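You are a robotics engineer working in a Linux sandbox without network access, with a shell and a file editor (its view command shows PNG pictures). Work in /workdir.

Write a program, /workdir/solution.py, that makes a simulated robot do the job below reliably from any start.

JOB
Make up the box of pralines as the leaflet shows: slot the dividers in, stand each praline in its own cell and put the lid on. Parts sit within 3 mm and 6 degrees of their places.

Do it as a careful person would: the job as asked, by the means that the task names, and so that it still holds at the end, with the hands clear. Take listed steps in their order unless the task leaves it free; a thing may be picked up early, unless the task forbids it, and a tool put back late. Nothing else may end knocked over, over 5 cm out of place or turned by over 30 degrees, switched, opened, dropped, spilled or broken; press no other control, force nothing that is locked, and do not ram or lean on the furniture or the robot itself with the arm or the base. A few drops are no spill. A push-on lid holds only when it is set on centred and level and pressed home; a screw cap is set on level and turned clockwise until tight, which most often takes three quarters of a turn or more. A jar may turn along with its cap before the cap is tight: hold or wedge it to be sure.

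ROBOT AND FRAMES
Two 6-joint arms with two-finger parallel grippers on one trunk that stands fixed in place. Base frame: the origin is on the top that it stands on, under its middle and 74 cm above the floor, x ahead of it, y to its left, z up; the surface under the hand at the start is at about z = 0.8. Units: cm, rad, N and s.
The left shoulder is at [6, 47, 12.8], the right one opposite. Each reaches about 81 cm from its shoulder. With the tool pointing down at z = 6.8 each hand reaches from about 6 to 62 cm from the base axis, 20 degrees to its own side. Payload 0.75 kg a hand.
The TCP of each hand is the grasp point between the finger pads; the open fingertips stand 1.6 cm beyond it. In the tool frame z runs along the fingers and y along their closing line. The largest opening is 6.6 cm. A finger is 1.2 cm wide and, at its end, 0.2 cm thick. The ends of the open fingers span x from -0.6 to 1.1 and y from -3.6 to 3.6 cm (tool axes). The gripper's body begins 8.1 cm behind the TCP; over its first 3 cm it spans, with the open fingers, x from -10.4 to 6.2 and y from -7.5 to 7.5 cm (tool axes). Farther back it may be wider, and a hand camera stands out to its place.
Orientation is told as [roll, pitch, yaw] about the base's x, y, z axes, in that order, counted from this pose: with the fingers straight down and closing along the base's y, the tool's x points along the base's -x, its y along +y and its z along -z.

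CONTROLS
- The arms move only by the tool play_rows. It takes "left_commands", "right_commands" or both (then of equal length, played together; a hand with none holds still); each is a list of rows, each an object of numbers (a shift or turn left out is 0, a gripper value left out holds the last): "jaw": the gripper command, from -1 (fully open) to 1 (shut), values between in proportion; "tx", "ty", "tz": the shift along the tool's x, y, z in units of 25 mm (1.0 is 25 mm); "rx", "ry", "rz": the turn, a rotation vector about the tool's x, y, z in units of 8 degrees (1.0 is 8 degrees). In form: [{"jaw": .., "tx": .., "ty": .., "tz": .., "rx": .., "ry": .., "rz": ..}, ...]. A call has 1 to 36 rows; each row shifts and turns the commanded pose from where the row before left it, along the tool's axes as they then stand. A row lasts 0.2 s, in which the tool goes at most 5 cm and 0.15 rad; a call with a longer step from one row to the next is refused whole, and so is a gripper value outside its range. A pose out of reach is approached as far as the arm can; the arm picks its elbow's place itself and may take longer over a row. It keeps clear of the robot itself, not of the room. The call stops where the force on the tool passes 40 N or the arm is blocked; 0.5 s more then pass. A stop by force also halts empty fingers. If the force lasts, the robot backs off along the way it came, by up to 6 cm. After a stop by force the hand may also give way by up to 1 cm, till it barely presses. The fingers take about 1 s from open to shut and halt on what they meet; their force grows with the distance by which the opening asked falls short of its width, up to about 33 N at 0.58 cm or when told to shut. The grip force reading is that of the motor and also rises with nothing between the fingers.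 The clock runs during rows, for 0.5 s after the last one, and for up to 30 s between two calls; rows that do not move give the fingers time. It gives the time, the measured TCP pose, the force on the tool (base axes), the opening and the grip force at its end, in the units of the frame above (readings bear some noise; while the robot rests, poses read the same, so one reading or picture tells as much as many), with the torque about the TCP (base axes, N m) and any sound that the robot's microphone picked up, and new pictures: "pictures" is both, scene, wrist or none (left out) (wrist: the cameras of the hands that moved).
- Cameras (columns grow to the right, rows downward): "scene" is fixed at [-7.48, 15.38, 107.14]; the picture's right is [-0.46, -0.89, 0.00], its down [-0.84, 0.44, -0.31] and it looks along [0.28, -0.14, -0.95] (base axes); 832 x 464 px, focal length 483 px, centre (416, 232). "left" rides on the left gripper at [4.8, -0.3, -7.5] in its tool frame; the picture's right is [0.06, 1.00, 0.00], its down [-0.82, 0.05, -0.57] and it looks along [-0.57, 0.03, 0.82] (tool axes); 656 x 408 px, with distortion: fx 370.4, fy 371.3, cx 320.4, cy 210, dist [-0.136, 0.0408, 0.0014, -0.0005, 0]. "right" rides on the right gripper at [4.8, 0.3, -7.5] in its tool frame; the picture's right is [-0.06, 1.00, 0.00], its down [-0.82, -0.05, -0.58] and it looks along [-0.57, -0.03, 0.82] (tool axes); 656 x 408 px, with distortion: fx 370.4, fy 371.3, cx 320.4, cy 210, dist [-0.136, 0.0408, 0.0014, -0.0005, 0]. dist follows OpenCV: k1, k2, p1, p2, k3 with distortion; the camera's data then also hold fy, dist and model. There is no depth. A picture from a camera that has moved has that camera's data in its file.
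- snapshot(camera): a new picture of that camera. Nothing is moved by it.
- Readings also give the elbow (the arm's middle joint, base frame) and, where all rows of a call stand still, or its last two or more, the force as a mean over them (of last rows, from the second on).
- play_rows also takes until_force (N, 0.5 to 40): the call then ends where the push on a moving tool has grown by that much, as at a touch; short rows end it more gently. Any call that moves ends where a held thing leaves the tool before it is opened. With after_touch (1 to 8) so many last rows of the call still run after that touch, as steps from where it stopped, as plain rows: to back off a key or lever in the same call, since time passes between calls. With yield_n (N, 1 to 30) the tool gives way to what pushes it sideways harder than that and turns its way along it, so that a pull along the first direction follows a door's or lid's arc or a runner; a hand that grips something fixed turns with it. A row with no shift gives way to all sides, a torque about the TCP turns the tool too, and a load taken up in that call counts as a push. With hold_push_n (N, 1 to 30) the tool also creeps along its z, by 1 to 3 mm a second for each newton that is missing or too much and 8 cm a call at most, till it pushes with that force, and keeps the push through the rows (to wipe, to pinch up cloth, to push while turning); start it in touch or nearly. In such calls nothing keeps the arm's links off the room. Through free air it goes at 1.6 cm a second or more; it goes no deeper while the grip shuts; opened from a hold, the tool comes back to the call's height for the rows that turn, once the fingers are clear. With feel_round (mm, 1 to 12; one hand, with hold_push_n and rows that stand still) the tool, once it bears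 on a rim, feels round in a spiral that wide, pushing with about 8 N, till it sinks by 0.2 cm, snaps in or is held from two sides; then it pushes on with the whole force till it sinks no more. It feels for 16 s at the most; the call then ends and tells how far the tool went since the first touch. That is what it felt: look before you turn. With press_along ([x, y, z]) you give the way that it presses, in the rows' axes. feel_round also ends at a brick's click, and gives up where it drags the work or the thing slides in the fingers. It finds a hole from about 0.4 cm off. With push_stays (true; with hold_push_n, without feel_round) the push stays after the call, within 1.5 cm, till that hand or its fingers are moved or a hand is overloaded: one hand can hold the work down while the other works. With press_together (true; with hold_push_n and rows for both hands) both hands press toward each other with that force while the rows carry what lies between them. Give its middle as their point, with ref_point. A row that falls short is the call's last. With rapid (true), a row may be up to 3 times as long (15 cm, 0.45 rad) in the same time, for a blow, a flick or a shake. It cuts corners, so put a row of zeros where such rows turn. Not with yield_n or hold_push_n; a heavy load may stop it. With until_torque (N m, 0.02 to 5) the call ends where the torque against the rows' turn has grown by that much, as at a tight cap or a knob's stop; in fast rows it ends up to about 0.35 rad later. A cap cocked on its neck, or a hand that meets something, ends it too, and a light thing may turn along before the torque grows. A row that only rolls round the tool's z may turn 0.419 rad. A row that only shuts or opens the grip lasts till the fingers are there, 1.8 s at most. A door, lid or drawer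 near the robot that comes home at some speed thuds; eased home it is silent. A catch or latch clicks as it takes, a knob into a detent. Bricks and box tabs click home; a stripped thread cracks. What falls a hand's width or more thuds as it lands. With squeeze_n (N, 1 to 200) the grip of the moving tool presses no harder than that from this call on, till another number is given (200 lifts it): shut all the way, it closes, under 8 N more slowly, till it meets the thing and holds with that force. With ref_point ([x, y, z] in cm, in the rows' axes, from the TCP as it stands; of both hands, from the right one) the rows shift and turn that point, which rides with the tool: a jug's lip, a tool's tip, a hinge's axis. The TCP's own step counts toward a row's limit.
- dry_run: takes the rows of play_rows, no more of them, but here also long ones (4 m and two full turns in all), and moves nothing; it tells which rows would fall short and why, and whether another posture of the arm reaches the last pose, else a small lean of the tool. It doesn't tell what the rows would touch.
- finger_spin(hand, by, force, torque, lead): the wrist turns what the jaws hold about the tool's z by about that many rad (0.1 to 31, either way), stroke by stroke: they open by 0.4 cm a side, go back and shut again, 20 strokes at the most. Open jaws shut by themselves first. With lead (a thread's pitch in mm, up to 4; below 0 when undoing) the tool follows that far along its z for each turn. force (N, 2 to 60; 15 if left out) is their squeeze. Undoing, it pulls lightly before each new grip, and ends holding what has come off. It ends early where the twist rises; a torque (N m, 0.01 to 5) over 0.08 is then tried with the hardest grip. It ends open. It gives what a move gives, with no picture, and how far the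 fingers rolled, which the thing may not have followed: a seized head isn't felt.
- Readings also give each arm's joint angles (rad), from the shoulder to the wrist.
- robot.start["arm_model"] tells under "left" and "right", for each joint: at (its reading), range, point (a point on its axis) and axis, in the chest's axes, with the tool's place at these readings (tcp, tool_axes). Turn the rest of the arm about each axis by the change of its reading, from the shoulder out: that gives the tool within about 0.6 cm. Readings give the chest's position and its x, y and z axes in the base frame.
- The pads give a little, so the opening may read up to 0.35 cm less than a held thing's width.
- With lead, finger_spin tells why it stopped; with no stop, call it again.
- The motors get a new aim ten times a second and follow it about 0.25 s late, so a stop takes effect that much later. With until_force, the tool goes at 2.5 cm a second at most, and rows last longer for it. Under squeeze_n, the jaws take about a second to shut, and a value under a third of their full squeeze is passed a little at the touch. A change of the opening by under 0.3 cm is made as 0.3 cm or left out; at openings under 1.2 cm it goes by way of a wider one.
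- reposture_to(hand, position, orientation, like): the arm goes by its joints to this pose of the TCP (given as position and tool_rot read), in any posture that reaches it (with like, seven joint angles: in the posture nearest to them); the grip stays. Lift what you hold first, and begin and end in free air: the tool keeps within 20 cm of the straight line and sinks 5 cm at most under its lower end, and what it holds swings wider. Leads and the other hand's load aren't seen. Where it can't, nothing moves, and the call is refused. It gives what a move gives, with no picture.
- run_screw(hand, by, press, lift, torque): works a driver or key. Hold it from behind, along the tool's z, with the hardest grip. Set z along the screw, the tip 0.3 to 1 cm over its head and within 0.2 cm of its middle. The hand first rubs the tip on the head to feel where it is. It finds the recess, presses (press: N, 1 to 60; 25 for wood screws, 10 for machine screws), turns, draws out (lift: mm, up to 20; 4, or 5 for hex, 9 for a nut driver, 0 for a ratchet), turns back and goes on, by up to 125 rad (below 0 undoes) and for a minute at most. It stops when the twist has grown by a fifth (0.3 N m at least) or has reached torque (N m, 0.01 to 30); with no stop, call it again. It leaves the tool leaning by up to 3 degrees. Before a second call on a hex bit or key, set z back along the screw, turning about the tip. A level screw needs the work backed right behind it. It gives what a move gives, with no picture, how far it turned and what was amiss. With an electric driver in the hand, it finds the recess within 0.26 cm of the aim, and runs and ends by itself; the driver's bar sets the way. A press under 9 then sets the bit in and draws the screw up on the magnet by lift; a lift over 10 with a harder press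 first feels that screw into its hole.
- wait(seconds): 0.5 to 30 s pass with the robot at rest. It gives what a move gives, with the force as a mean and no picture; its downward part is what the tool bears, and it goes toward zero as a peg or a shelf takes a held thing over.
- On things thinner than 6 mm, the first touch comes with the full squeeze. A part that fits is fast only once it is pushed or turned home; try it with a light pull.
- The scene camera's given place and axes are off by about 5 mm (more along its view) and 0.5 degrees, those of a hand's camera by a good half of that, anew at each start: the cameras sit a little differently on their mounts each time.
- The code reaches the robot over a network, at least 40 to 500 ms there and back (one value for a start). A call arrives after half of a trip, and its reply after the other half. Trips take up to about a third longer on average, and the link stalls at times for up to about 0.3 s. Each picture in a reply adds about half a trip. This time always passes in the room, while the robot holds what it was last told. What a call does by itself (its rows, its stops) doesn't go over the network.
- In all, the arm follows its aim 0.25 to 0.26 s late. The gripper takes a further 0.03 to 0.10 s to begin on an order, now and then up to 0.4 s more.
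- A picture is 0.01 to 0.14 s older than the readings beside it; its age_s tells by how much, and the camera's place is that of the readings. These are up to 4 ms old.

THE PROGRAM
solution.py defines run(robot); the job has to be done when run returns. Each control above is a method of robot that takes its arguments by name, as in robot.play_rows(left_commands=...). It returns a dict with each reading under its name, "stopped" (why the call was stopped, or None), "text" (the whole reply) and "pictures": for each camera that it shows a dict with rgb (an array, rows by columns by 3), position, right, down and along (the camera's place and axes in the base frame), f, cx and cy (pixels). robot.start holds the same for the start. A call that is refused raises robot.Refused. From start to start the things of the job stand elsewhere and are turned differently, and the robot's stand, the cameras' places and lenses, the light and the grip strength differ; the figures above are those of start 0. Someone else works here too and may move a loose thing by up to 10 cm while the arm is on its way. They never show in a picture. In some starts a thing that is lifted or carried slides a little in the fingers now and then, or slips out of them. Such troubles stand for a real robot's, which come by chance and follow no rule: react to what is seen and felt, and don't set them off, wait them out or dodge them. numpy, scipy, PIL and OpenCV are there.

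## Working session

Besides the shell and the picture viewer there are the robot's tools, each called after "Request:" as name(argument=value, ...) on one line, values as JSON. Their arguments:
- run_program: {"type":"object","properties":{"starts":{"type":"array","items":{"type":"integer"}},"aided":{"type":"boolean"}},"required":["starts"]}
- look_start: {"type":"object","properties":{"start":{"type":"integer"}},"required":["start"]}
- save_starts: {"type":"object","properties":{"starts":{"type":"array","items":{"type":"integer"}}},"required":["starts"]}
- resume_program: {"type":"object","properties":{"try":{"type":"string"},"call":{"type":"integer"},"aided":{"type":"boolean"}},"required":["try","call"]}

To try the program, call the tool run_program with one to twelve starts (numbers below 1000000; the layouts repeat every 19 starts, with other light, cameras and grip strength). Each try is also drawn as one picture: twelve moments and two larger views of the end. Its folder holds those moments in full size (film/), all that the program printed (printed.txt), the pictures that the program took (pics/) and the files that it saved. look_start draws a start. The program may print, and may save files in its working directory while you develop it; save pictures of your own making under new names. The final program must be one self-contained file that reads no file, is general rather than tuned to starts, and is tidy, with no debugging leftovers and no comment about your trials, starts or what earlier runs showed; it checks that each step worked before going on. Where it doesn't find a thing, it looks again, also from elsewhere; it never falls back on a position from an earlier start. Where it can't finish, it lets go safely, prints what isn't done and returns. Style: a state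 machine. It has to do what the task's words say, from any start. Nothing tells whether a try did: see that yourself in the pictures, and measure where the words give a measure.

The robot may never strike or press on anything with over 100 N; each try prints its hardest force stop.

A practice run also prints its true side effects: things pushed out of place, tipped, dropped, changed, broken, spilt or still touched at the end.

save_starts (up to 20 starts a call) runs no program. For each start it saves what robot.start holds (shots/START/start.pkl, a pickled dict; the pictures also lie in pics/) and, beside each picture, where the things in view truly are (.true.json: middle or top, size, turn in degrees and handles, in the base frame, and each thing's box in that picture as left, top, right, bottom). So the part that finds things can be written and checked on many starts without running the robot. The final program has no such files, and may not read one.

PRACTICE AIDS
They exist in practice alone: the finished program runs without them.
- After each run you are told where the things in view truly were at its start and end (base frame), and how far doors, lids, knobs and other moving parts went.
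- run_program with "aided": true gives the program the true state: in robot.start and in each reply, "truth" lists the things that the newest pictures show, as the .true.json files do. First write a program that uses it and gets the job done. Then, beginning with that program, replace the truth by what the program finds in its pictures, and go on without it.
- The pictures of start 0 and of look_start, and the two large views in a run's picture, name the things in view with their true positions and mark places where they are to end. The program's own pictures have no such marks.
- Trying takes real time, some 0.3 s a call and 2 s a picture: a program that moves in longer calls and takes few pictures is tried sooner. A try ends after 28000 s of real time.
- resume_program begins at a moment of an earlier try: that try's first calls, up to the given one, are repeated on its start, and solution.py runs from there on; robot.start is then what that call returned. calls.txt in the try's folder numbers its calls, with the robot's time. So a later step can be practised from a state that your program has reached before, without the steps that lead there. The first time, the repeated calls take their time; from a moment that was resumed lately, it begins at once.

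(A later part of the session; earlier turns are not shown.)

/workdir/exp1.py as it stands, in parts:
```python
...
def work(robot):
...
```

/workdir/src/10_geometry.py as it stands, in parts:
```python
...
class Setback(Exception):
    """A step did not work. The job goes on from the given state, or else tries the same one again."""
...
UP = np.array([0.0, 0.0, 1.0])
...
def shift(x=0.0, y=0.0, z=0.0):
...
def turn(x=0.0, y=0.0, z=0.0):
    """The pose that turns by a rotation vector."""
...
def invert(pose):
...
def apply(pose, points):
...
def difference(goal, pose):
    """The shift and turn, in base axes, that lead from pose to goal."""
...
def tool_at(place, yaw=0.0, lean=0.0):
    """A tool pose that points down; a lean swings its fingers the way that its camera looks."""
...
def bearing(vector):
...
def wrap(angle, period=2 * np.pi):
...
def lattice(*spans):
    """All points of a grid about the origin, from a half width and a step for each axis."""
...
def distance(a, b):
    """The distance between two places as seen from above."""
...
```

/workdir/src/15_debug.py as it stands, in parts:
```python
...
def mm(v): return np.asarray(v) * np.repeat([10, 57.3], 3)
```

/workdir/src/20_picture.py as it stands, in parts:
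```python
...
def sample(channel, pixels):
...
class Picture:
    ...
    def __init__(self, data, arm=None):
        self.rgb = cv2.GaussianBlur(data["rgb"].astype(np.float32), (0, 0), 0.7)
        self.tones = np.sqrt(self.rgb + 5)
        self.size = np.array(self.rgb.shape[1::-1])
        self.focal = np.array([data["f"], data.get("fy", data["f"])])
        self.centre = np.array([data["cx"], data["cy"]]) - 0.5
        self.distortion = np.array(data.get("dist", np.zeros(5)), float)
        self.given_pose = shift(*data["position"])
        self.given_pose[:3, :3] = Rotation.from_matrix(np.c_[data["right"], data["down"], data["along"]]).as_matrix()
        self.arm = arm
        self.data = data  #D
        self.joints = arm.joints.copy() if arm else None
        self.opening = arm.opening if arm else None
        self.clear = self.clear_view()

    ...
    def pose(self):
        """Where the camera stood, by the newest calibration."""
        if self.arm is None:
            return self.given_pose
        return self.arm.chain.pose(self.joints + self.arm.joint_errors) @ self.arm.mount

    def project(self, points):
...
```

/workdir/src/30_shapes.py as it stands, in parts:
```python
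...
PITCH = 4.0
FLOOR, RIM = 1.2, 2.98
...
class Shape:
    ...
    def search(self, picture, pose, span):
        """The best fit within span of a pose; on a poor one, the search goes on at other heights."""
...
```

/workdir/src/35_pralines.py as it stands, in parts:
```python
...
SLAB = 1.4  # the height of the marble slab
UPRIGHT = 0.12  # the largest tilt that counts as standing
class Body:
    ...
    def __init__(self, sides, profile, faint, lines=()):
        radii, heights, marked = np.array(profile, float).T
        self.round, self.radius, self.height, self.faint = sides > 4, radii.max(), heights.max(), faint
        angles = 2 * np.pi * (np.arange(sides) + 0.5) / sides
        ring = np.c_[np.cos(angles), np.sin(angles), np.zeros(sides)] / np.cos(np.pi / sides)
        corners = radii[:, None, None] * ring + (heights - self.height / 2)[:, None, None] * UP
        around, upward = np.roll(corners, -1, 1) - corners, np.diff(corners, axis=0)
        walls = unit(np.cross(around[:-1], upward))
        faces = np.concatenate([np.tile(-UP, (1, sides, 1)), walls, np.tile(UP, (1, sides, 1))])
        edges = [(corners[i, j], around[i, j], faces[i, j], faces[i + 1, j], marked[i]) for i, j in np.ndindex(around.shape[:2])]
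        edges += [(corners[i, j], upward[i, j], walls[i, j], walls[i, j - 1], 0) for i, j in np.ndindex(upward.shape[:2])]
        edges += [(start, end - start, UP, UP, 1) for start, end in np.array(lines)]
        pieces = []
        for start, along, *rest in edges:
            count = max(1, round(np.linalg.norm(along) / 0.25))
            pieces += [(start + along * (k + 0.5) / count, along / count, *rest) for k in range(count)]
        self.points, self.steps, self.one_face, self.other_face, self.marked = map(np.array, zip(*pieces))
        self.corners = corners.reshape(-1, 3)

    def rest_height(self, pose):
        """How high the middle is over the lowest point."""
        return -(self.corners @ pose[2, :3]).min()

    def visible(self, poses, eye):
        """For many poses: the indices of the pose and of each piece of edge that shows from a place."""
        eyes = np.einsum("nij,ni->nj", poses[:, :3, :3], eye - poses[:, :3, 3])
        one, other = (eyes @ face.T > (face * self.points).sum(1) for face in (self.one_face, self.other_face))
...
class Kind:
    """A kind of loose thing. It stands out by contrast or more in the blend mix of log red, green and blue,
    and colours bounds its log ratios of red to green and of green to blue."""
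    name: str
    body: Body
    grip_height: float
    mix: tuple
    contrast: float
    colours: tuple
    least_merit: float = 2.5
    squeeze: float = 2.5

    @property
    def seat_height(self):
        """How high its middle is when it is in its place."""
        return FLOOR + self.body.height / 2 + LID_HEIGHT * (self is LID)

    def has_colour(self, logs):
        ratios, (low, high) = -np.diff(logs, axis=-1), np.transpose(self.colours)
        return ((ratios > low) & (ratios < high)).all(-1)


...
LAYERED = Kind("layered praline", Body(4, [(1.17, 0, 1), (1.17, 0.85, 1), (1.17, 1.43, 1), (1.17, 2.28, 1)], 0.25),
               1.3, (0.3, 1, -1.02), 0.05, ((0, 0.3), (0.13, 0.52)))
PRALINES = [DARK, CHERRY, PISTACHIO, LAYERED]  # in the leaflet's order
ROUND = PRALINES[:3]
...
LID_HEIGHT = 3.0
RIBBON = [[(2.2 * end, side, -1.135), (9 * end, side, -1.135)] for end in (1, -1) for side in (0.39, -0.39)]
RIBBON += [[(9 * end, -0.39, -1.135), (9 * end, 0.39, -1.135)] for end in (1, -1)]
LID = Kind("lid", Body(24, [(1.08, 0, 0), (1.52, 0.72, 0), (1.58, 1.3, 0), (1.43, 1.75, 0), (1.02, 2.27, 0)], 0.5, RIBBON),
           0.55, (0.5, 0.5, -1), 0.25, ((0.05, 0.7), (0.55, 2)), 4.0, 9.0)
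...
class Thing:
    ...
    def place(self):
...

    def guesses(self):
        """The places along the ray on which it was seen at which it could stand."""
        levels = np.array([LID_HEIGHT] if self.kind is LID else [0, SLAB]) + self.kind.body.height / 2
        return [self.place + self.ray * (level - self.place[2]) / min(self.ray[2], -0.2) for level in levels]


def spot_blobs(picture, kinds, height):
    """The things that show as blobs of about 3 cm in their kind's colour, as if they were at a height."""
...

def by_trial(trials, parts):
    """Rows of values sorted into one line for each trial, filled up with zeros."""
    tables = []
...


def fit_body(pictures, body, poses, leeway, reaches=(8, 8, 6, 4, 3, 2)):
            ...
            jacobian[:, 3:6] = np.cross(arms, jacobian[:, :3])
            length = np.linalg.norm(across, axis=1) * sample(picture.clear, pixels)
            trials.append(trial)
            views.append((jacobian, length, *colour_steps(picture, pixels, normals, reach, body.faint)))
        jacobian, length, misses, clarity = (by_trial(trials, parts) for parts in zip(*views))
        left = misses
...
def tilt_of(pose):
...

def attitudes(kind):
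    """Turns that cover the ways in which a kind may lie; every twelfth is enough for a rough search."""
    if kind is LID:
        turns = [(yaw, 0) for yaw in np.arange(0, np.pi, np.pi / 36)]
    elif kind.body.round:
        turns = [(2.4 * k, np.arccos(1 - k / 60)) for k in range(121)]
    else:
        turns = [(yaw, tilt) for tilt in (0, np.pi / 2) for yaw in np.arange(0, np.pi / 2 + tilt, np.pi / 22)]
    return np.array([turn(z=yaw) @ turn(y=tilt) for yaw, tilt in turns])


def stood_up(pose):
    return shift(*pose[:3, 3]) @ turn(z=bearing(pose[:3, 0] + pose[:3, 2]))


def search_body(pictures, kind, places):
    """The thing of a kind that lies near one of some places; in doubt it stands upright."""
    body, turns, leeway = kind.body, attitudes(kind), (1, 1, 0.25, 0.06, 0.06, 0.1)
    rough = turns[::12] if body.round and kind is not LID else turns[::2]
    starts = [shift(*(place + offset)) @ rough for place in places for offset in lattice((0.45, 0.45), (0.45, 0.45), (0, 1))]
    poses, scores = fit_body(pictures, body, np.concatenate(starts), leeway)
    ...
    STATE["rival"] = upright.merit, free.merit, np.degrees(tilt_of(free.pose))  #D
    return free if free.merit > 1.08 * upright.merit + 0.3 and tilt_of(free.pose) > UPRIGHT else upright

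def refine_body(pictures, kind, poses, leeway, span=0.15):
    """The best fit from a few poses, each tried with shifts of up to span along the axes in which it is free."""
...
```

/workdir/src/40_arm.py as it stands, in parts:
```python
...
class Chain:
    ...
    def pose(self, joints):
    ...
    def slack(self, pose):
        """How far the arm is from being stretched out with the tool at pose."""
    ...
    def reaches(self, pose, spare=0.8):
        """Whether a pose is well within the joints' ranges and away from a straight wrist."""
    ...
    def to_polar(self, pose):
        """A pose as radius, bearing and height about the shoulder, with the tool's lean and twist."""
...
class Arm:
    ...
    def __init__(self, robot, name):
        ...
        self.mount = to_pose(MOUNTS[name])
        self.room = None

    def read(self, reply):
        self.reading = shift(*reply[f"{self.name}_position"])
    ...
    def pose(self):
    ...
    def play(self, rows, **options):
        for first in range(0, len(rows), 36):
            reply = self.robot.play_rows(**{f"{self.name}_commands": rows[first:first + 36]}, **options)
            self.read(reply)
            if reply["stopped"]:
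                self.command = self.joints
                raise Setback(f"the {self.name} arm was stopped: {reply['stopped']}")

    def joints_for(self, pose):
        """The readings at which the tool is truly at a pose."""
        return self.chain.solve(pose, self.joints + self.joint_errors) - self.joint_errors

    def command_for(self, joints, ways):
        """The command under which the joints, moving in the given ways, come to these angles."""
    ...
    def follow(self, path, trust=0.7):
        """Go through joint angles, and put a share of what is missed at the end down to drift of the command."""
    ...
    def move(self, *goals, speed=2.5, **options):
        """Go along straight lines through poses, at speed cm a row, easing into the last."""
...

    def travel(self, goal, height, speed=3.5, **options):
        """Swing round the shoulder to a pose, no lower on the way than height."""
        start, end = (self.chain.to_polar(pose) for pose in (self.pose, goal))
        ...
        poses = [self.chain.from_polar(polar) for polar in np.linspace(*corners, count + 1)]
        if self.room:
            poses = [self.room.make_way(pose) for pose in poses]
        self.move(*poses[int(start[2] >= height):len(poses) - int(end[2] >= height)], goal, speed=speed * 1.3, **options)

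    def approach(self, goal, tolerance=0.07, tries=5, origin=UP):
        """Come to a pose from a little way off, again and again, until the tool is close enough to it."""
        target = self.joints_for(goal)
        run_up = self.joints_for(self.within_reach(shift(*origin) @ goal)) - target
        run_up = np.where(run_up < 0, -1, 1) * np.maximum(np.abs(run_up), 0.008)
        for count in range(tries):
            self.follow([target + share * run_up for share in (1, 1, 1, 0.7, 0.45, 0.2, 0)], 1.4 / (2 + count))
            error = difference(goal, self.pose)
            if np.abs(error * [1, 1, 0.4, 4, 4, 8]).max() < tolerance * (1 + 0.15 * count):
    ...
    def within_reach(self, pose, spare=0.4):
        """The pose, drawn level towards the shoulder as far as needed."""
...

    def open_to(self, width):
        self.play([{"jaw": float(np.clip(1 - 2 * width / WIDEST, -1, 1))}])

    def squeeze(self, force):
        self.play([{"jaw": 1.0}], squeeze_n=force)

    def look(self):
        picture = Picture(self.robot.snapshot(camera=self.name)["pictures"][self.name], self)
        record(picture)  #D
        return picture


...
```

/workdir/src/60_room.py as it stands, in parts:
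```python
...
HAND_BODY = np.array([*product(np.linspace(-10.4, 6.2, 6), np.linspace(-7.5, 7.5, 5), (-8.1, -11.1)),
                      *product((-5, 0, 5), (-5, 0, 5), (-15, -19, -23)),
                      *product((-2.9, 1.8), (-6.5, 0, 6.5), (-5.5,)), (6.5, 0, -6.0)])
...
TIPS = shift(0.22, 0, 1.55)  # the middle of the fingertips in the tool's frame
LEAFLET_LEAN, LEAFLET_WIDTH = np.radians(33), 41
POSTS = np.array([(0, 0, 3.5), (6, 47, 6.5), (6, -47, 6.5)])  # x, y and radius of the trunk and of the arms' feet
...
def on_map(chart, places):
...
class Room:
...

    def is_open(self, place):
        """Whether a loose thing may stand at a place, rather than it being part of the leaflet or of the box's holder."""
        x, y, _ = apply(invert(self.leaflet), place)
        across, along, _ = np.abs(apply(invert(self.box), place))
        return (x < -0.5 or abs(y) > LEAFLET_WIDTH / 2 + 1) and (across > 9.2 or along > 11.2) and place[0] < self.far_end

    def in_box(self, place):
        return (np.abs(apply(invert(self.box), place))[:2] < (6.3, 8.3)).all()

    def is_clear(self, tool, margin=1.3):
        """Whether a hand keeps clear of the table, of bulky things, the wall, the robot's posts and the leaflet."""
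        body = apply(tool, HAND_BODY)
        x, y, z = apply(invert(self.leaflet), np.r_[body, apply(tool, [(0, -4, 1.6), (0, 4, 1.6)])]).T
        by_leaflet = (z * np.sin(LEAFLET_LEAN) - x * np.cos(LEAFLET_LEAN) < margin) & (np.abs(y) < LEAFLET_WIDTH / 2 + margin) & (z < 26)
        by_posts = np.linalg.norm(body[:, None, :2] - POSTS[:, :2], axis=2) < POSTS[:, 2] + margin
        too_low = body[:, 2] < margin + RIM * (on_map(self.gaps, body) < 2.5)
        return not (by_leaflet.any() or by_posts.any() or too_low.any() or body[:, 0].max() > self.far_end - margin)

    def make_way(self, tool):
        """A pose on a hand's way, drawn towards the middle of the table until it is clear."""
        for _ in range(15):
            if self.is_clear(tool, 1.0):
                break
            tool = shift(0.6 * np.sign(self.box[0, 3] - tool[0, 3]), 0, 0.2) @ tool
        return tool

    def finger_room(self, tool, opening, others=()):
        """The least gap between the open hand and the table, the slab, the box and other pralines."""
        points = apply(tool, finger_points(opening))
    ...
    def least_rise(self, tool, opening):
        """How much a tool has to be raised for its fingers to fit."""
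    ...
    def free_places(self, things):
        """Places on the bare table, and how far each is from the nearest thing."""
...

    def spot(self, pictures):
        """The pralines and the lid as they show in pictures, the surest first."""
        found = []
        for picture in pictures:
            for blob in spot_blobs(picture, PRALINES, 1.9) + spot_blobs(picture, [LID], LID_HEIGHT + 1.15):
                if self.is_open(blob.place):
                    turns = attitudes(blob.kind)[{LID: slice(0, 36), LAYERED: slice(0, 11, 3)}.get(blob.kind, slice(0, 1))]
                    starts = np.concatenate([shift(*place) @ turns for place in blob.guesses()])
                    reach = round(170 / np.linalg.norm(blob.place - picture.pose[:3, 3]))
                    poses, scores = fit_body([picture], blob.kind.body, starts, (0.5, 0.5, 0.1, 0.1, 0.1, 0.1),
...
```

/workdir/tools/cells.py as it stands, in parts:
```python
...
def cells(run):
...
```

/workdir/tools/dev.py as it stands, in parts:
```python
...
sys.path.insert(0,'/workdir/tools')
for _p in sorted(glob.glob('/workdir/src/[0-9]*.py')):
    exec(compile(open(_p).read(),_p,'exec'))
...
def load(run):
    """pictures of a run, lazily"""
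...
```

View /workdir/start0/pics/000_scene.png

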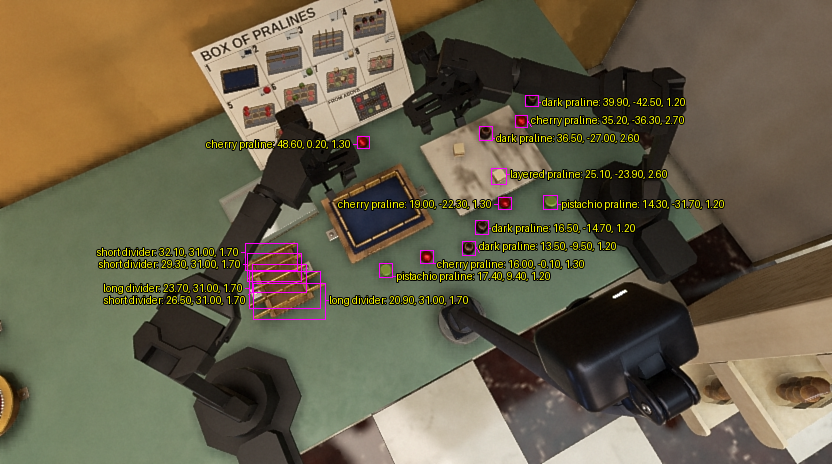

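```bash
cd /workdir && grep -h "was stopped" runs/01[89]*/printed.txt | sort | uniq -c | sort -rn | head; for d in runs/019*; do echo $d; awk '/STATE put_lid/{f=1} f&&/held/{print; n++} n>=1{exit}' $d/printed.txt; grep -B12 -m1 "STATE put_lid" $d/printed.txt | grep -E "before|plan|grip " | cut -c1-230; done; grep -h -A3 "STATE take_divider" runs/019_start40/printed.txt | grep grip | head -3
```

```text
      1 SETBACK the right arm was stopped: stopped in row 8 (right hand): the held thing left the tool; the commanded pose is now the measured one
      1 SETBACK the right arm was stopped: stopped in row 21 (right hand): the held thing left the tool; the commanded pose is now the measured one
      1 SETBACK the left arm was stopped: stopped in row 36 (left hand): the held thing left the tool; the commanded pose is now the measured one
      1 SETBACK the left arm was stopped: stopped in row 18 (left hand): the held thing left the tool; the commanded pose is now the measured one
runs/019_start23
SETBACK the left arm was stopped: stopped in row 36 (left hand): the held thing left the tool; the commanded pose is now the measured one
  plan left 0.93 (0, 0) [25.67  4.86  5.33] [0.] [array([-0.  , -0.  , 24.81]), array([ -0.06,  -0.14, -25.42])]
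  before 134 8.36 [-0.08  0.26 -0.13 -0.    0.01 -0.07]
  grip 3.13 8.8
runs/019_start40
  held 147 9.05 3.13 [-0.8  -0.04  0.28 -0.4  -2.85 -0.44]
  plan left 1.17 (0, 0) [30.73 10.13  5.33] [0.] [array([  0.  ,   0.  , -12.43]), array([-0.03,  0.01, 56.25])]
  before 146 11.29 [ 0.33  0.52 -0.06  0.06 -0.05  0.03]
  grip 3.13 7.7
runs/019_start43
  held 147 10.72 3.12 [-0.22 -0.   -0.79 -0.18 -2.02  0.14]
  plan left 2.75 (0, 0) [30.82 -5.06  5.33] [0.] [array([ 6.25, -6.48, 43.98]), array([ 8.14, -3.81, 65.09])]
  before 146 13.27 [ 0.16  0.43 -0.3  -0.   -0.03  0.13]
  grip 3.12 7.4
runs/019_start44
  held 162 -0.69 3.12 [-0.07  1.32 -0.32 -0.98  0.39  0.48]
  plan left 0.81 (0, 0) [20.64 -0.24  5.33] [0.] [array([-0.  , -0.  ,  0.98]), array([  0.02,   0.03, -16.81])]
  before 161 9.08 [-0.18  0.75  0.05 -0.01 -0.01  0.14]
  grip 3.12 8.7
runs/019_start45
  held 172 10.28 3.12 [-0.84  0.04 -0.7  -0.2  -2.15  0.13]
  plan left 1.16 (0, 0) [30.95 10.61  5.33] [0.] [array([-0.  ,  0.  ,  2.14]), array([-0.  ,  0.03, 56.16])]
  before 171 13.74 [-0.01  0.18 -0.29 -0.   -0.02 -0.04]
  grip 3.12 7.8
runs/019_start49
  held 182 10.7 3.12 [-0.26  0.03 -0.78  0.13 -1.86 -0.06]
  plan left 1.27 (0, 0) [30.86 10.34  5.33] [0.] [array([  0.  ,   0.  , -29.85]), array([ 0.05,  0.12, 56.94])]
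  before 181 14.13 [-0.28  0.34 -0.26 -0.04 -0.   -0.04]
  grip 3.12 8.8
runs/019_start60
SETBACK the left arm was stopped: stopped in row 18 (left hand): the held thing left the tool; the commanded pose is now the measured one
  plan left 1.26 (0, 0) [31.4  10.47  5.33] [0.] [array([ 0.  ,  0.  , 30.31]), array([ 0.02,  0.05, 55.7 ])]
  before 137 14.25 [ 0.13  0.71 -0.19 -0.01 -0.03  0.12]
  grip 3.12 7.3
runs/019_start94
  grip 0.11 31.9
  grip 0.11 31.6
  grip 0.11 31.7
```

```bash
cd /workdir && cat tools/cells.py tools/puts.py; sed -n 1,40p tools/pral.py; ls runs | tail -20
```

```text
exec(open('/workdir/tools/pral.py').read())
def true_box(log,i):
    for l in log[i::-1]:
        L=[t['centre'] for t in l['truth'] or [] if t['name']=='long divider' and t['centre'][2]<2.4]
        if len(L)==2: return np.mean(L,0)
def cells(run):
    st,log,get=load(run)
    for i,l in enumerate(log):
        if 'cell' in l['extra']:
            e=l['extra'];b=true_box(log,min(i+1,len(log)-1));c=b[:2]+e['cell']
            T=[t for m in log[i:i+3] for t in m['truth'] or [] if t['name']==e['kind'] and distance(t['centre'],c)<1.5]
            yield i,e,get,(np.array(T[0]['centre'][:2])-c)*10 if T else None,T[0] if T else None
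if __name__=='__main__':
    ims=[];labs=[]
    for run in sys.argv[1:]:
        est=[l for l in open(glob.glob(f'/workdir/runs/{run}')[0]+'/printed.txt') if 'CELL' in l]
        for (i,e,get,d,t),line in zip(cells(run),est):
            print(run[-2:],i,e['kind'][:4],e['cell'],'true',d,t and (t['tilt'],t['yaw'] if 'lay' in e['kind'] else ''),'| est',line.split(')')[1].strip()[3:40])
            k=KN[e['kind'].split()[0]];ims.append(draw(get(i),k.body,e['pose'],75,1));labs.append(f"{run[-2:]}:{i}")
    mont(ims,'/workdir/v/a.png',cols=9,scale=1.15,labels=labs)
exec(open('/workdir/tools/cells.py').read().split("if __name__")[0])
import re
def arrs(l): return [np.array(x.replace(',',' ').split(),float) for x in re.findall(r'\[([^\]]*)\]',l)]
rows=[]
for d in sorted(glob.glob('/workdir/runs/'+sys.argv[1])):
    run=d.split('/')[-1];st,log,get=load(run);L=open(d+'/printed.txt').read().split('\n');arms={c:Arm(FakeRobot(st),c) for c in('left','right')}
    for n,l in enumerate(L):
        if l.startswith('  held') and 'pral' in log[int(l.split()[1])]['tag']:
            i=int(l.split()[1]);blk=L[n:n+9];c=[x for x in blk if 'CELL' in x];dn=[x for x in blk if x.startswith('  down')];op=[x for x in blk if x.startswith('  opened')]
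            if not c or not dn: continue
            e=log[i];tool=arms[e['cam']].chain.pose(e['joints']+e['errors']);kind=e['extra']['kind']
            t=min([t for t in e['truth'] if t['name']==kind] or [None],key=lambda t:t and np.linalg.norm(t['centre']-e['extra']['pose'][:3,3]))
            fwd=unit(-tool[:3,0]*[1,1,0])[:2];sd=np.array([-fwd[1],fwd[0]]);R=np.array([fwd,sd])
            off=arrs(c[0])[0][:2];dd=arrs(dn[0]);g=[x for x in L[n-4:n] if x.startswith('  approach')]
            tip=apply(invert(e['extra']['pose']),(tool@TIPS)[:3,3])
            rows.append((kind[:4],run[-2:],i,e['cam'][0],'tilt',t and t['tilt'],'m',l.split()[2],'op',l.split()[3],'tip',(10*tip).round(1),'lean',np.degrees(np.arcsin(tool[:3,2]@np.r_[fwd,0])).round(),'yaw',np.degrees(bearing(fwd)).round(),'rise',dn[0].split()[1],'down',np.r_[R@dd[0][:2],dd[0][2]].round(1),'Fz',dd[1][2],'OFF',(R@off).round(1)))
for r in sorted(rows,key=lambda r:r[0]):
    if r[0] in sys.argv[2]: print(*r)
exec(open('/workdir/tools/dev.py').read())
KN={k.name.split()[0]:k for k in PRALINES}
def close_pics():
    f='/workdir/close_pics.pkl'
    out=[];cache={}
    for run,i,t in pickle.load(open('/workdir/close.pkl','rb')):
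        if 'lid' in t['name']: continue
        if run not in cache: cache[run]=load(run)
        out.append((run,i,t,cache[run][2]))
    return out
def guess_centre(p,t):
    """pixel of the colour blob nearest to the true place"""
    u=p.pixels(np.array(t['centre']));k=t['name'].split()[0];T=p.tones
    ch={'dark':-T[...,1]*1.5+T[...,0]*.7,'cherry':T[...,0]-T[...,1],'pistachio':T[...,1]-T[...,2],'layered':T[...,1]*.8+T[...,0]*.5-T[...,2]*1.15}[k]
    r=1.4*370/np.linalg.norm(p.pose[:3,3]-t['centre']);n=int(1.4*r);Y,X=np.mgrid[-n:n+1,-n:n+1];d=np.hypot(X,Y)
    K=(d<.95*r)/(d<.95*r).sum()-((d>1.05*r)&(d<1.4*r))/((d>1.05*r)&(d<1.4*r)).sum()
    s=cv2.filter2D(ch,-1,K.astype(np.float32));Y,X=np.mgrid[:s.shape[0],:s.shape[1]];s[np.hypot(X-u[0],Y-u[1])>50]=-9
    return np.array(np.unravel_index(s.argmax(),s.shape)[::-1],float)
def tilts(n=150):
    k=np.arange(n)+.5;th=np.arccos(1-2*k/n);ph=k*2.39996
    return np.array([np.eye(4),turn(x=np.pi)]+[turn(z=b)@turn(y=a) for a,b in zip(th,ph)])
def deg(pose): return int(round(np.degrees(tilt_of(pose))))
def draw(p,kind,pose,half=62,s=3,g=.7):
    rel=invert(p.pose)@pose;tr,pc=kind.visible(pose[None],p.pose[:3,3]);uv=p.project(apply(rel,kind.points[pc]))
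    u=p.project(rel[:3,3]).round().astype(int);u=np.clip(u,0,p.size)
    im=cv2.copyMakeBorder(bgr(p,g),120,120,120,120,cv2.BORDER_CONSTANT)[u[1]+120-half:u[1]+120+half,u[0]+120-half:u[0]+120+half]
    im=cv2.resize(im,None,fx=s,fy=s,interpolation=cv2.INTER_CUBIC)
    return np.ascontiguousarray(dots(im,uv-u+half,(255,255,0),s,1)[::-1,::-1])

def groups():
    G={}
    for run,i,t,get in close_pics(): G.setdefault((run,t['name'].split()[0],tuple(t['centre']),t['tilt']),[]).append((i,t,get))
    return G

def all_truth(st,log):
    T={}
    for l in [dict(truth=st.get('truth'))]+log:
        for t in l['truth'] or []:
            if 'divider' not in t['name']: T[t['name'],round(t['centre'][0]),round(t['centre'][1])]=t
    return list(T.values())
016_start25
016_start26
016_start30
016_start36
016_start37
017_start30
017_start37
017_start56
018_start38
018_start39
018_start41
018_start75
019_start23
019_start40
019_start43
019_start44
019_start45
019_start49
019_start60
019_start94
```

```bash
cd /workdir && cat > tools/t53.py <<'E'
exec(open('/workdir/tools/pral.py').read())
for run,i in (('019_start40',147),('019_start43',147),('019_start45',172),('019_start49',182),('019_start44',162)):
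    st,log,get=load(run)
    for j in (i-1,i,i+1,i+2):
        print(run,j,[(t['centre'],t['tilt'],t['yaw']) for t in log[j]['truth'] if 'lid' in t['name']], (log[j]['extra']['pose'][:3,3], np.degrees(tilt_of(log[j]['extra']['pose'])).round(1)) if 'pose' in log[j]['extra'] else '')
    p=get(i);e=log[i]['extra']['pose']
    for lean in (0.002,0.01,0.03):
        s=stood_up(e);s=shift(*e[:3,3])@turn(z=bearing(e[:3,0]))
        f=refine_body([p],LID,[s],(0.15,0.15,0.15,lean,lean,0.06));print('   ',lean,round(f.merit,1),mm(difference(f.pose,s)))
E
python tools/t53.py
```

```text
019_start40 146 [] (array([44.65, 46.3 ,  4.68]), np.float64(0.1))
019_start40 147 [] (array([30.71, 10.21,  8.74]), np.float64(2.7))
019_start40 148 [] 
019_start40 149 [] 
    0.002 6.6 [ 0.11  0.    0.33 -0.02 -0.04 -0.06]
    0.01 7.6 [ 0.01 -0.01  0.29 -0.03 -0.86 -0.07]
    0.03 8.9 [-0.2  -0.01  0.19  0.04 -2.66 -0.05]
019_start43 146 [] (array([44.36, 24.77,  4.36]), np.float64(0.0))
019_start43 147 [] (array([30.82, -5.02,  8.67]), np.float64(2.4))
019_start43 148 [] 
019_start43 149 [] 
    0.002 8.1 [ 0.26  0.05 -0.12 -0.01 -0.04 -0.02]
    0.01 9.4 [ 0.15  0.01 -0.14  0.02 -1.01 -0.01]
    0.03 10.7 [-0.03  0.   -0.15  0.04 -2.36 -0.  ]
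019_start45 171 [] (array([45.66, 40.73,  4.19]), np.float64(0.0))
019_start45 172 [] (array([30.76, 10.69,  8.85]), np.float64(2.4))
019_start45 173 [] 
019_start45 174 [] 
    0.002 8.2 [ 0.19  0.1  -0.18  0.05 -0.03 -0.05]
    0.01 9.0 [ 0.08  0.05 -0.15  0.15 -0.78 -0.01]
    0.03 10.2 [-0.15 -0.   -0.13  0.21 -2.43 -0.  ]
019_start49 181 [] (array([52.27, 42.36,  4.32]), np.float64(0.2))
019_start49 182 [] (array([30.85, 10.48,  8.79]), np.float64(2.2))
019_start49 183 [] 
019_start49 184 [] 
    0.002 9.1 [ 0.19  0.04  0.01  0.06 -0.04 -0.09]
    0.01 10.0 [ 0.18 -0.05 -0.14  0.32 -0.67  0.01]
    0.03 10.7 [-0.03  0.01 -0.15  0.31 -2.12 -0.01]
019_start44 161 [] (array([36.99, 32.4 ,  4.47]), np.float64(0.1))
019_start44 162 [] (array([20.64,  0.09,  8.66]), np.float64(0.8))
019_start44 163 [] 
019_start44 164 [] 
    0.002 -0.9 [ 0.01  0.29  0.06 -0.   -0.    0.07]
    0.01 -0.8 [ 0.01  0.32  0.1  -0.59  0.01  0.02]
    0.03 -0.7 [-0.01  0.23 -0.07 -0.85  0.29  0.1 ]
```

```bash
cd /workdir && cp -r src src_019 && python - <<'E'
import re
def sub(f,a,b,n=1):
    p='/workdir/src/'+f;s=open(p).read();assert s.count(a)>=1,(f,a);assert n!=1 or s.count(a)==1,(f,a,s.count(a));open(p,'w').write(s.replace(a,b))
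# picture
sub('20_picture.py','''        self.arm = arm
        self.data''','''        self.arm, self.box, self.correction = arm, None, np.eye(4)
        self.data''')
sub('20_picture.py','''        return self.arm.chain.pose(self.joints + self.arm.joint_errors) @ self.arm.mount
''','''        return self.correction @ self.arm.chain.pose(self.joints + self.arm.joint_errors) @ self.arm.mount

    def anchor(self, seen, box):
        """Correct the camera's pose so that the box, seen at one pose, comes to be at the other."""
        self.box, self.correction = box, box @ invert(seen)
''')
# pralines
sub('35_pralines.py','''
    def guesses(self):
        """The places along the ray on which it was seen at which it could stand."""
        levels = np.array([LID_HEIGHT] if self.kind is LID else [0, SLAB]) + self.kind.body.height / 2
        return [self.place + self.ray * (level - self.place[2]) / min(self.ray[2], -0.2) for level in levels]
''','''
    def on_ray(self, height):
        """The place at a height on the ray along which it was seen."""
        return self.place + self.ray * (height - self.place[2]) / min(self.ray[2], -0.2)
''')
sub('35_pralines.py','''def by_trial(''','''def shows_over_walls(picture, places):
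    """Whether places are not hidden by the walls of the cells."""
    if picture.box is None:
        return True
    points, eye = (apply(invert(picture.box), part) for part in (places, picture.pose[:3, 3]))
    to_rim = (eye - points) * (RIM - points[:, 2:]) / (eye[2] - points[:, 2:])
    in_cell = wrap(points[:, :2] - [0, PITCH / 2], PITCH) + to_rim[:, :2]
    return (points[:, 2] > RIM) | (np.abs(points[:, :2]) > (6, 8)).any(1) | (np.abs(in_cell) < PITCH / 2 - 0.2).all(1)


def by_trial(''')
sub('35_pralines.py','''            length = np.linalg.norm(across, axis=1) * sample(picture.clear, pixels)
''','''            length = np.linalg.norm(across, axis=1) * sample(picture.clear, pixels)
            length *= shows_over_walls(picture, arms + poses[trial, :3, 3])
''')
sub('35_pralines.py','''def attitudes(kind):
    """Turns that cover the ways in which a kind may lie; every twelfth is enough for a rough search."""
    if kind is LID:
        turns = [(yaw, 0) for yaw in np.arange(0, np.pi, np.pi / 36)]
    elif kind.body.round:
        turns = [(2.4 * k, np.arccos(1 - k / 60)) for k in range(121)]
    else:
        turns = [(yaw, tilt) for tilt in (0, np.pi / 2) for yaw in np.arange(0, np.pi / 2 + tilt, np.pi / 22)]
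''','''def attitudes(kind, rough=False):
    """Turns that cover the ways in which a kind may lie."""
    if kind is LID:
        turns = [(yaw, tilt) for tilt in (0, 0.15, -0.15) for yaw in np.arange(36) * np.pi / 36][:36 if rough else None:1 + rough]
    elif kind in ROUND:
        turns = [(2.4 * k, np.arccos(1 - k / 60)) for k in range(0, 121, 12 if rough else 1)]
    else:
        turns = [(yaw, tilt) for tilt in (0, np.pi / 2) for yaw in np.arange(0, np.pi / 2 + tilt, np.pi / 22)][::1 + rough]
''')
sub('35_pralines.py','''    body, turns, leeway = kind.body, attitudes(kind), (1, 1, 0.25, 0.06, 0.06, 0.1)
    rough = turns[::12] if body.round and kind is not LID else turns[::2]
''','''    body, turns, rough, leeway = kind.body, attitudes(kind), attitudes(kind, True), (1, 1, 0.25, 0.06, 0.06, 0.1)
''')
sub('35_pralines.py','''    return shift(*pose[:3, 3]) @ turn(z=bearing(pose[:3, 0] + pose[:3, 2]))''','''    return shift(*pose[:3, 3]) @ turn(z=bearing(pose[:3, 1]) - np.pi / 2)''')
sub('35_pralines.py','''    least_merit: float = 2.5''','''    least_merit: float = 3.0''')
sub('35_pralines.py','''    return free if free.merit > 1.08 * upright.merit + 0.3 and tilt_of(free.pose) > UPRIGHT else upright''','''    tilted = tilt_of(free.pose) > (0.07 if kind is LID else UPRIGHT)
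    return free if tilted and free.merit > 1.08 * upright.merit + 0.3 else upright''')
sub('35_pralines.py','''        self.round, self.radius, self.height, self.faint = sides > 4, radii.max(), heights.max(), faint''','''        self.radius, self.height, self.faint = radii.max(), heights.max(), faint''')
sub('35_pralines.py','''        return -(self.corners @ pose[2, :3]).min()
''','''        return -(self.corners @ pose[2, :3]).min()

    def width(self, pose, direction):
        return np.ptp(self.corners @ (direction @ pose[:3, :3]))
''')
# arm
sub('40_arm.py','''        self.room = None
''','''        self.room = None
        self.taken_at = None  # where the fingers shut on what they hold
''')
sub('40_arm.py','''            reply = self.robot.play_rows(**{f"{self.name}_commands": rows[first:first + 36]}, **options)
            self.read(reply)
            if reply["stopped"]:
                self.command = self.joints
''','''            try:
                reply = self.robot.play_rows(**{f"{self.name}_commands": rows[first:first + 36]}, **options)
            except self.robot.Refused as refusal:
                self.command = self.joints
                raise Setback(f"a move of the {self.name} arm was refused: {refusal}")
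            self.read(reply)
            if reply["stopped"]:
                self.command = self.joints
                if "left the tool" in reply["stopped"]:
                    self.taken_at = None
''')
sub('40_arm.py','''    def travel(self, goal, height, speed=3.5, **options):
        """Swing round the shoulder to a pose, no lower on the way than height."""''','''    def travel(self, goal, height, speed=3.5, load=()):
        """Swing round the shoulder to a pose, no lower on the way than height.

        load are points of a wide thing in the tool's frame, which is kept level and clear.
        """''')
sub('40_arm.py','''        if self.room:
            poses = [self.room.make_way(pose) for pose in poses]
        self.move(*poses[int(start[2] >= height):len(poses) - int(end[2] >= height)], goal, speed=speed * 1.3, **options)

    def approach(self, goal, tolerance=0.07, tries=5, origin=UP):
        """Come to a pose from a little way off, again and again, until the tool is close enough to it."""
        target = self.joints_for(goal)
        run_up = self.joints_for(self.within_reach(shift(*origin) @ goal)) - target
        run_up = np.where(run_up < 0, -1, 1) * np.maximum(np.abs(run_up), 0.008)
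        for count in range(tries):
            self.follow([target + share * run_up for share in (1, 1, 1, 0.7, 0.45, 0.2, 0)], 1.4 / (2 + count))
''','''        for pose in poses if len(load) else ():
            pose[:3, :3] = (turn(z=bearing(pose[:3, 1]) - bearing(goal[:3, 1])) @ goal)[:3, :3]
        if self.room:
            poses = [self.room.make_way(pose, load) for pose in poses]
        self.move(*poses[int(start[2] >= height):len(poses) - int(end[2] >= height)], goal, speed=speed * 1.3)

    def approach(self, goal, tolerance=0.07, tries=5, origin=2.3 * UP):
        """Come to a pose from a little way off, again and again, until the tool is close enough to it.

        Every joint runs in over some way, so that it is known on which side its friction leaves it.
        """
        target = self.joints_for(goal)
        straight = self.joints_for(self.within_reach(shift(*origin) @ goal)) - target
        run_up = np.where(straight < 0, -1, 1) * np.maximum(np.abs(straight), 0.008)
        shares = (1, 1, 1, 0.7, 0.45, 0.2, 0) if np.linalg.norm(origin) < 1.5 else (1, 1, 0.7, 0.45, 0.25, 0.1, 0)
        for count in range(tries):
            way_back = [target + share * straight for share in (0.3, 0.6, 1)] if count else []
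            self.follow(way_back + [target + share * run_up for share in shares], 1.4 / (2 + count))
''')
sub('40_arm.py','''    def open_to(self, width):
''','''    def open_to(self, width):
        self.taken_at = None
''')
sub('40_arm.py','''        self.play([{"jaw": 1.0}], squeeze_n=force)
''','''        self.play([{"jaw": 1.0}], squeeze_n=force)
        self.taken_at = self.pose

    def lift_off(self):
        """Draw the open fingers straight up and out."""
        self.move(shift(z=0.8) @ self.pose, shift(z=3.5) @ self.pose, speed=0.6, trust=0)
''')
# room
sub('60_room.py','''    def is_open(self, place):
        """Whether a loose thing may stand at a place, rather than it being part of the leaflet or of the box's holder."""
        x, y, _ = apply(invert(self.leaflet), place)
        across, along, _ = np.abs(apply(invert(self.box), place))
        return (x < -0.5 or abs(y) > LEAFLET_WIDTH / 2 + 1) and (across > 9.2 or along > 11.2) and place[0] < self.far_end

    def in_box(self, place):
        return (np.abs(apply(invert(self.box), place))[:2] < (6.3, 8.3)).all()

    def is_clear(self, tool, margin=1.3):
        """Whether a hand keeps clear of the table, of bulky things, the wall, the robot's posts and the leaflet."""
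        body = apply(tool, HAND_BODY)
        x, y, z = apply(invert(self.leaflet), np.r_[body, apply(tool, [(0, -4, 1.6), (0, 4, 1.6)])]).T
        by_leaflet = (z * np.sin(LEAFLET_LEAN) - x * np.cos(LEAFLET_LEAN) < margin) & (np.abs(y) < LEAFLET_WIDTH / 2 + margin) & (z < 26)
        by_posts = np.linalg.norm(body[:, None, :2] - POSTS[:, :2], axis=2) < POSTS[:, 2] + margin
        too_low = body[:, 2] < margin + RIM * (on_map(self.gaps, body) < 2.5)
        return not (by_leaflet.any() or by_posts.any() or too_low.any() or body[:, 0].max() > self.far_end - margin)

    def make_way(self, tool):
        """A pose on a hand's way, drawn towards the middle of the table until it is clear."""
        for _ in range(15):
            if self.is_clear(tool, 1.0):
                break
''','''    def is_open(self, place):
        """Whether a loose thing may stand at a place, rather than it being part of the leaflet or of the wall."""
        x, y, _ = apply(invert(self.leaflet), place)
        return (x < -0.5 or abs(y) > LEAFLET_WIDTH / 2 + 1) and place[0] < self.far_end

    def at_box(self, place):
        """Whether a place is over the box or its holder."""
        return (np.abs(apply(invert(self.box), place))[:2] < (9.2, 11.2)).all()

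    def is_free(self, points, margin):
        """Whether points keep off the leaflet, the wall and the robot's posts."""
        x, y, z = apply(invert(self.leaflet), points).T
        by_leaflet = (z * np.sin(LEAFLET_LEAN) - x * np.cos(LEAFLET_LEAN) < margin) & (np.abs(y) < LEAFLET_WIDTH / 2 + margin) & (z < 26)
        by_posts = np.linalg.norm(points[:, None, :2] - POSTS[:, :2], axis=2) < POSTS[:, 2] + margin
        return not (by_leaflet.any() or by_posts.any() or points[:, 0].max() > self.far_end - margin)

    def is_clear(self, tool, margin=1.3):
        """Whether a hand keeps clear of the table, of bulky things and of all that stands up from it."""
        body = apply(tool, HAND_BODY)
        too_low = body[:, 2] < margin + RIM * (on_map(self.gaps, body) < 2.5)
        return not too_low.any() and self.is_free(body, margin) and self.is_free(apply(tool, [(0, -2.5, 1.6), (0, 2.5, 1.6)]), 0.5)

    def make_way(self, tool, load):
        """A pose on a hand's way, drawn towards the middle of the table until the hand and its load are clear."""
        for _ in range(20):
            if self.is_clear(tool, 1.0) and (not len(load) or self.is_free(apply(tool, load), 3.0)):
                break
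''')
sub('60_room.py','''    def spot(self, pictures):
        """The pralines and the lid as they show in pictures, the surest first."""
        found = []
        for picture in pictures:
            for blob in spot_blobs(picture, PRALINES, 1.9) + spot_blobs(picture, [LID], LID_HEIGHT + 1.15):
                if self.is_open(blob.place):
                    turns = attitudes(blob.kind)[{LID: slice(0, 36), LAYERED: slice(0, 11, 3)}.get(blob.kind, slice(0, 1))]
                    starts = np.concatenate([shift(*place) @ turns for place in blob.guesses()])
''','''    def guesses(self, thing):
        """The places along the ray on which a thing was seen at which it could rest."""
        floors = [0, SLAB, 2.3, 3.2] if self.at_box(thing.place) else [0, SLAB]
        return [thing.on_ray(floor + thing.kind.seat_height - FLOOR) for floor in floors]

    def is_loose(self, blob, picture, seated):
        """Whether a blob may be a loose thing. Pralines at the box count only in pictures that are anchored to it."""
        if blob.kind is LID or not self.at_box(blob.place):
            return self.is_open(blob.place)
        return picture.box is not None and all(
            distance(blob.on_ray(RIM), thing.place) > 1.3 for thing in seated if thing.kind is blob.kind)

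    def spot(self, pictures, seated=()):
        """The lid and the pralines, but for those seated in their cells, as they show in pictures; the surest first."""
        found = []
        for picture in pictures:
            for blob in spot_blobs(picture, PRALINES, 1.9) + spot_blobs(picture, [LID], LID_HEIGHT + 1.15):
                if self.is_loose(blob, picture, seated):
                    turns = attitudes(blob.kind)[{LID: slice(None), LAYERED: slice(0, 11, 3)}.get(blob.kind, slice(0, 1))]
                    starts = np.concatenate([shift(*place) @ turns for place in self.guesses(blob)])
''')
E
grep -n "stood_up\|\.round\b" src/*.py | cut -c1-170
```

```text
src/20_picture.py:91:                cv2.fillPoly(mask, [self.project(apply(invert(self.arm.mount), finger)).round().astype(np.int32)], 0)
src/20_picture.py:131:        pixels = np.clip(picture.project((seen + slides[:, None]).astype(np.float32)).round().astype(int), 0, picture.size - 1)
src/35_pralines.py:114:    ring = [np.round(2.4 / MAP_STEP * np.array([np.cos(a), np.sin(a)])).astype(int) for a in np.arange(10) * np.pi / 5]
src/35_pralines.py:212:def stood_up(pose):
src/35_pralines.py:225:                     for group, lean in (([stood_up(pose) for pose in best], 0.002), (best, 0.06)))
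src/60_room.py:143:                        found.append(Thing(blob.kind, stood_up(poses[scores.argmax()]), blob.merit * scores.max(), blob.ray))
src/70_planning.py:48:        step = np.pi / 12 if kind.body.round and kind is not LID else np.pi / 2
src/90_job.py:98:        note("things", [(t.kind.name[:2], round(float(t.merit)), t.place[:2].round()) for t in self.things])  #D
```

```bash
cd /workdir && python - <<'E'
def sub(f,a,b,n=1):
    p='/workdir/src/'+f;s=open(p).read();assert s.count(a)>=1,(f,a);assert n!=1 or s.count(a)==1,(f,a,s.count(a));open(p,'w').write(s.replace(a,b))
sub('60_room.py','''        return not too_low.any() and self.is_free(body, margin) and self.is_free(apply(tool, [(0, -2.5, 1.6), (0, 2.5, 1.6)]), 0.5)''',
'''        return not too_low.any() and self.is_free(np.r_[body, apply(tool, [(0, -4, 1.6), (0, 4, 1.6)])], margin)''')
sub('35_pralines.py','''RIBBON = [[''','''LID_OUTLINE = np.concatenate([lattice((9.3, 3.1), (7.3, 3.65), (0, 1)) - depth * UP for depth in (1.1, 1.1 + LID_HEIGHT)])
RIBBON = [[''')
E
cat > src/70_planning.py <<'E'
# ---------------------------------------------------------------- planning

LEANS = np.radians(np.arange(-36, 37, 9))
GRIP_PLAYS = (2.0, 1.2, 0.6)  # how much wider than a thing the fingers may come down on it


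@dataclass(eq=False)
class Plan:
    """An arm's way to move a thing: the tool's pose in the thing's frame, and the pose in which the thing is to end."""
    cost: float
    arm: Arm
    grip: np.ndarray
    opening: float
    goal: np.ndarray
    cell: tuple = None


def cheapest(options):
    return min(options, key=lambda option: option[0], default=(np.inf, None, None))


class Planner:
    """Plans the next move of a thing: to a seat if it can, else upright or nearer by way of the table."""

    def __init__(self, room, arms, thing, others):
        self.room, self.arms, self.thing, self.others = room, arms, thing, others
        self.standing = thing.kind is LID or tilt_of(thing.pose) < UPRIGHT
        self.astray = thing.kind is not LID and room.at_box(thing.place)

    def strain(self, arm, tool):
        """How awkward a pose is for an arm; infinite where it cannot work."""
        if not (arm.chain.reaches(shift(z=3) @ tool) and arm.chain.reaches(tool) and self.room.is_clear(tool)):
            return np.inf
        return np.sum((arm.chain.to_polar(tool)[3:] / [0.3, 0.3, 1.6]) ** 2) + 0.7 * max(0, 3.5 - arm.chain.slack(tool))

    def crowding(self, tool, opening):
        return 30 * max(0, 0.7 - self.room.finger_room(tool, opening, self.others)) ** 2

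    def tool_on(self, place, yaw, lean):
        """The tool with its fingertips on the thing if its middle is at a place."""
        kind = self.thing.kind
        if self.standing:
            return tool_at(place + (kind.grip_height - kind.body.height / 2) * UP, yaw, lean) @ invert(TIPS)
        return tool_at(place, yaw, lean) @ shift(z=0.4) @ invert(TIPS)

    def fitted(self, tool):
        """How the fingers best fit round the thing, as cost, tool pose and opening; in the box they may have to stay high."""
        width, options = self.thing.kind.body.width(self.thing.pose, tool[:3, 1]), []
        for play in GRIP_PLAYS:
            rise = self.room.least_rise(tool, width + play) if self.astray else 0
            raised = shift(z=rise) @ tool
            options.append((self.crowding(raised, width + play) + 1.2 * (2 - play) ** 2 + 25 * rise ** 2, raised, width + play))
        return cheapest(options)

    def grips(self, arm, lean):
        """The best grip at a lean for each way in which the thing then tilts, as cost, tool pose, opening and that tilt."""
        pose, found = self.thing.pose, {}
        step = np.pi / 12 if self.thing.kind in ROUND else np.pi / 2
        for yaw in bearing(pose[:3, 0] if self.standing else pose[:3, 2]) + np.arange(0, 2 * np.pi, step):
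            tool = self.tool_on(self.thing.place, yaw, lean)
            strain = self.strain(arm, tool)
            if np.isfinite(strain):
                ahead, aside, upward = pose[:3, 2] @ turn(z=yaw)[:3, :3]
                tilt = 0 if self.standing else np.arctan2(ahead, upward) if abs(aside) < 0.3 else np.nan
                cost, tool, opening = self.fitted(tool)
                cost += strain + (0 if self.standing else 3 * abs(aside))
                found.setdefault(str(np.sign(tilt)), []).append((cost, tool, opening, tilt))
        return [cheapest(options) for options in found.values()]

    def onto_seat(self, arm, tool, seats):
        """The best way to take the thing from a grip to one of some seats, as cost, its pose there and the cell."""
        kind, grip, options = self.thing.kind, invert(self.thing.pose) @ tool, []
        facing = turn(z=np.pi / 2 - bearing(tool[:3, 1])) @ self.thing.pose if kind in ROUND else np.eye(4)
        facing[:3, 3] = 0
        for (cell, seat), eighth in product(seats.items(), range(0, 8, 4 if kind is LID else 1 if kind in ROUND else 2)):
            goal = seat @ turn(z=eighth * np.pi / 4) @ facing
            far_side = 6 - arm.side * np.clip(seat[1, 3] - self.room.box[1, 3], -6, 6)
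            options.append((self.strain(arm, shift(z=0.5) @ goal @ grip) + 0.3 * (eighth % 2 == 0) + 0.08 * far_side, goal, cell))
        return cheapest(options)

    def resting_places(self, arm, seats):
        """The few free places on the table from which the thing is best taken on, each with a cost."""
        def stretch(other, places):
            return np.maximum(np.linalg.norm((places - other.chain.shoulder)[..., :2], axis=-1) - 52, 0) ** 2 / 25

        places, room = self.room.free_places(self.others)
        costs = 0.03 * np.linalg.norm(places - self.thing.place, axis=1)
        if self.standing:
            ends = np.array([seat[:3, 3] for seat in seats.values()])
            costs += 1.5 * np.maximum(4.5 - room, 0) + stretch(arm, places)
            costs += np.min([stretch(other, places) + stretch(other, ends).min() for other in self.arms], 0)
        else:
            costs += 0.7 * np.maximum(11 - room, 0) + (np.linalg.norm((places - arm.chain.shoulder)[:, :2], axis=1) - 37) ** 2 / 30
        return [(costs[k], places[k]) for k in np.argsort(costs)[:40:4]]

    def onto_table(self, arm, lean, places):
        """The best way to end with a lean at one of some places, as cost, place and yaw."""
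        options = []
        for (cost, place), yaw in product(places, np.arange(0, 2 * np.pi, np.pi / 6)):
            if cost < cheapest(options)[0]:
                tool = self.tool_on(place + 1.3 * UP, yaw, lean)
                cost += self.strain(arm, tool)
                if tilt_of(self.thing.pose) > 1.8 and np.isfinite(cost):
                    cost += min(15, self.strain(arm, self.tool_on(place + 1.3 * UP, yaw, -lean)))
                options.append((cost + self.crowding(tool, 3.9) if np.isfinite(cost) else cost, place, yaw))
        return cheapest(options)

    def plans(self, arm, seats):
        thing, places, ends = self.thing, None, {}
        for lean in LEANS[2:-1] if self.standing else LEANS:
            for cost, tool, opening, tilt in self.grips(arm, lean):
                grip = invert(thing.pose) @ tool
                if self.standing and not self.astray:
                    more, goal, cell = self.onto_seat(arm, tool, seats)
                    yield Plan(cost + more, arm, grip, opening, goal, cell)
                    if more < 3 or thing.kind is LID:
                        continue
                places = places or self.resting_places(arm, seats)
                for end in [lean] if self.standing or np.isnan(tilt) else LEANS:
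                    if end not in ends:
                        ends[end] = self.onto_table(arm, end, places)
                    more, place, yaw = ends[end]
                    if np.isfinite(more):
                        goal = tool_at((0, 0, 0), yaw, end) @ invert(grip)
                        goal[:3, 3] = place + thing.kind.body.rest_height(goal) * UP
                        yield Plan(cost + more + 4 + 30 * tilt_of(goal) * (not self.standing), arm, grip, opening, goal)

    def pinches(self, arm, across, opening):
        """Grips on the thing where it stands that close along a bearing."""
        for side, lean in product((-1, 1), LEANS[2:-1]):
            tool = self.tool_on(self.thing.place, across + side * np.pi / 2, lean)
            yield Plan(self.strain(arm, tool), arm, invert(self.thing.pose) @ tool, opening, self.thing.pose)


def best_plan(plans):
    return min((plan for plan in plans if np.isfinite(plan.cost)), key=lambda plan: plan.cost, default=None)
E
```

```text
(no output)
```

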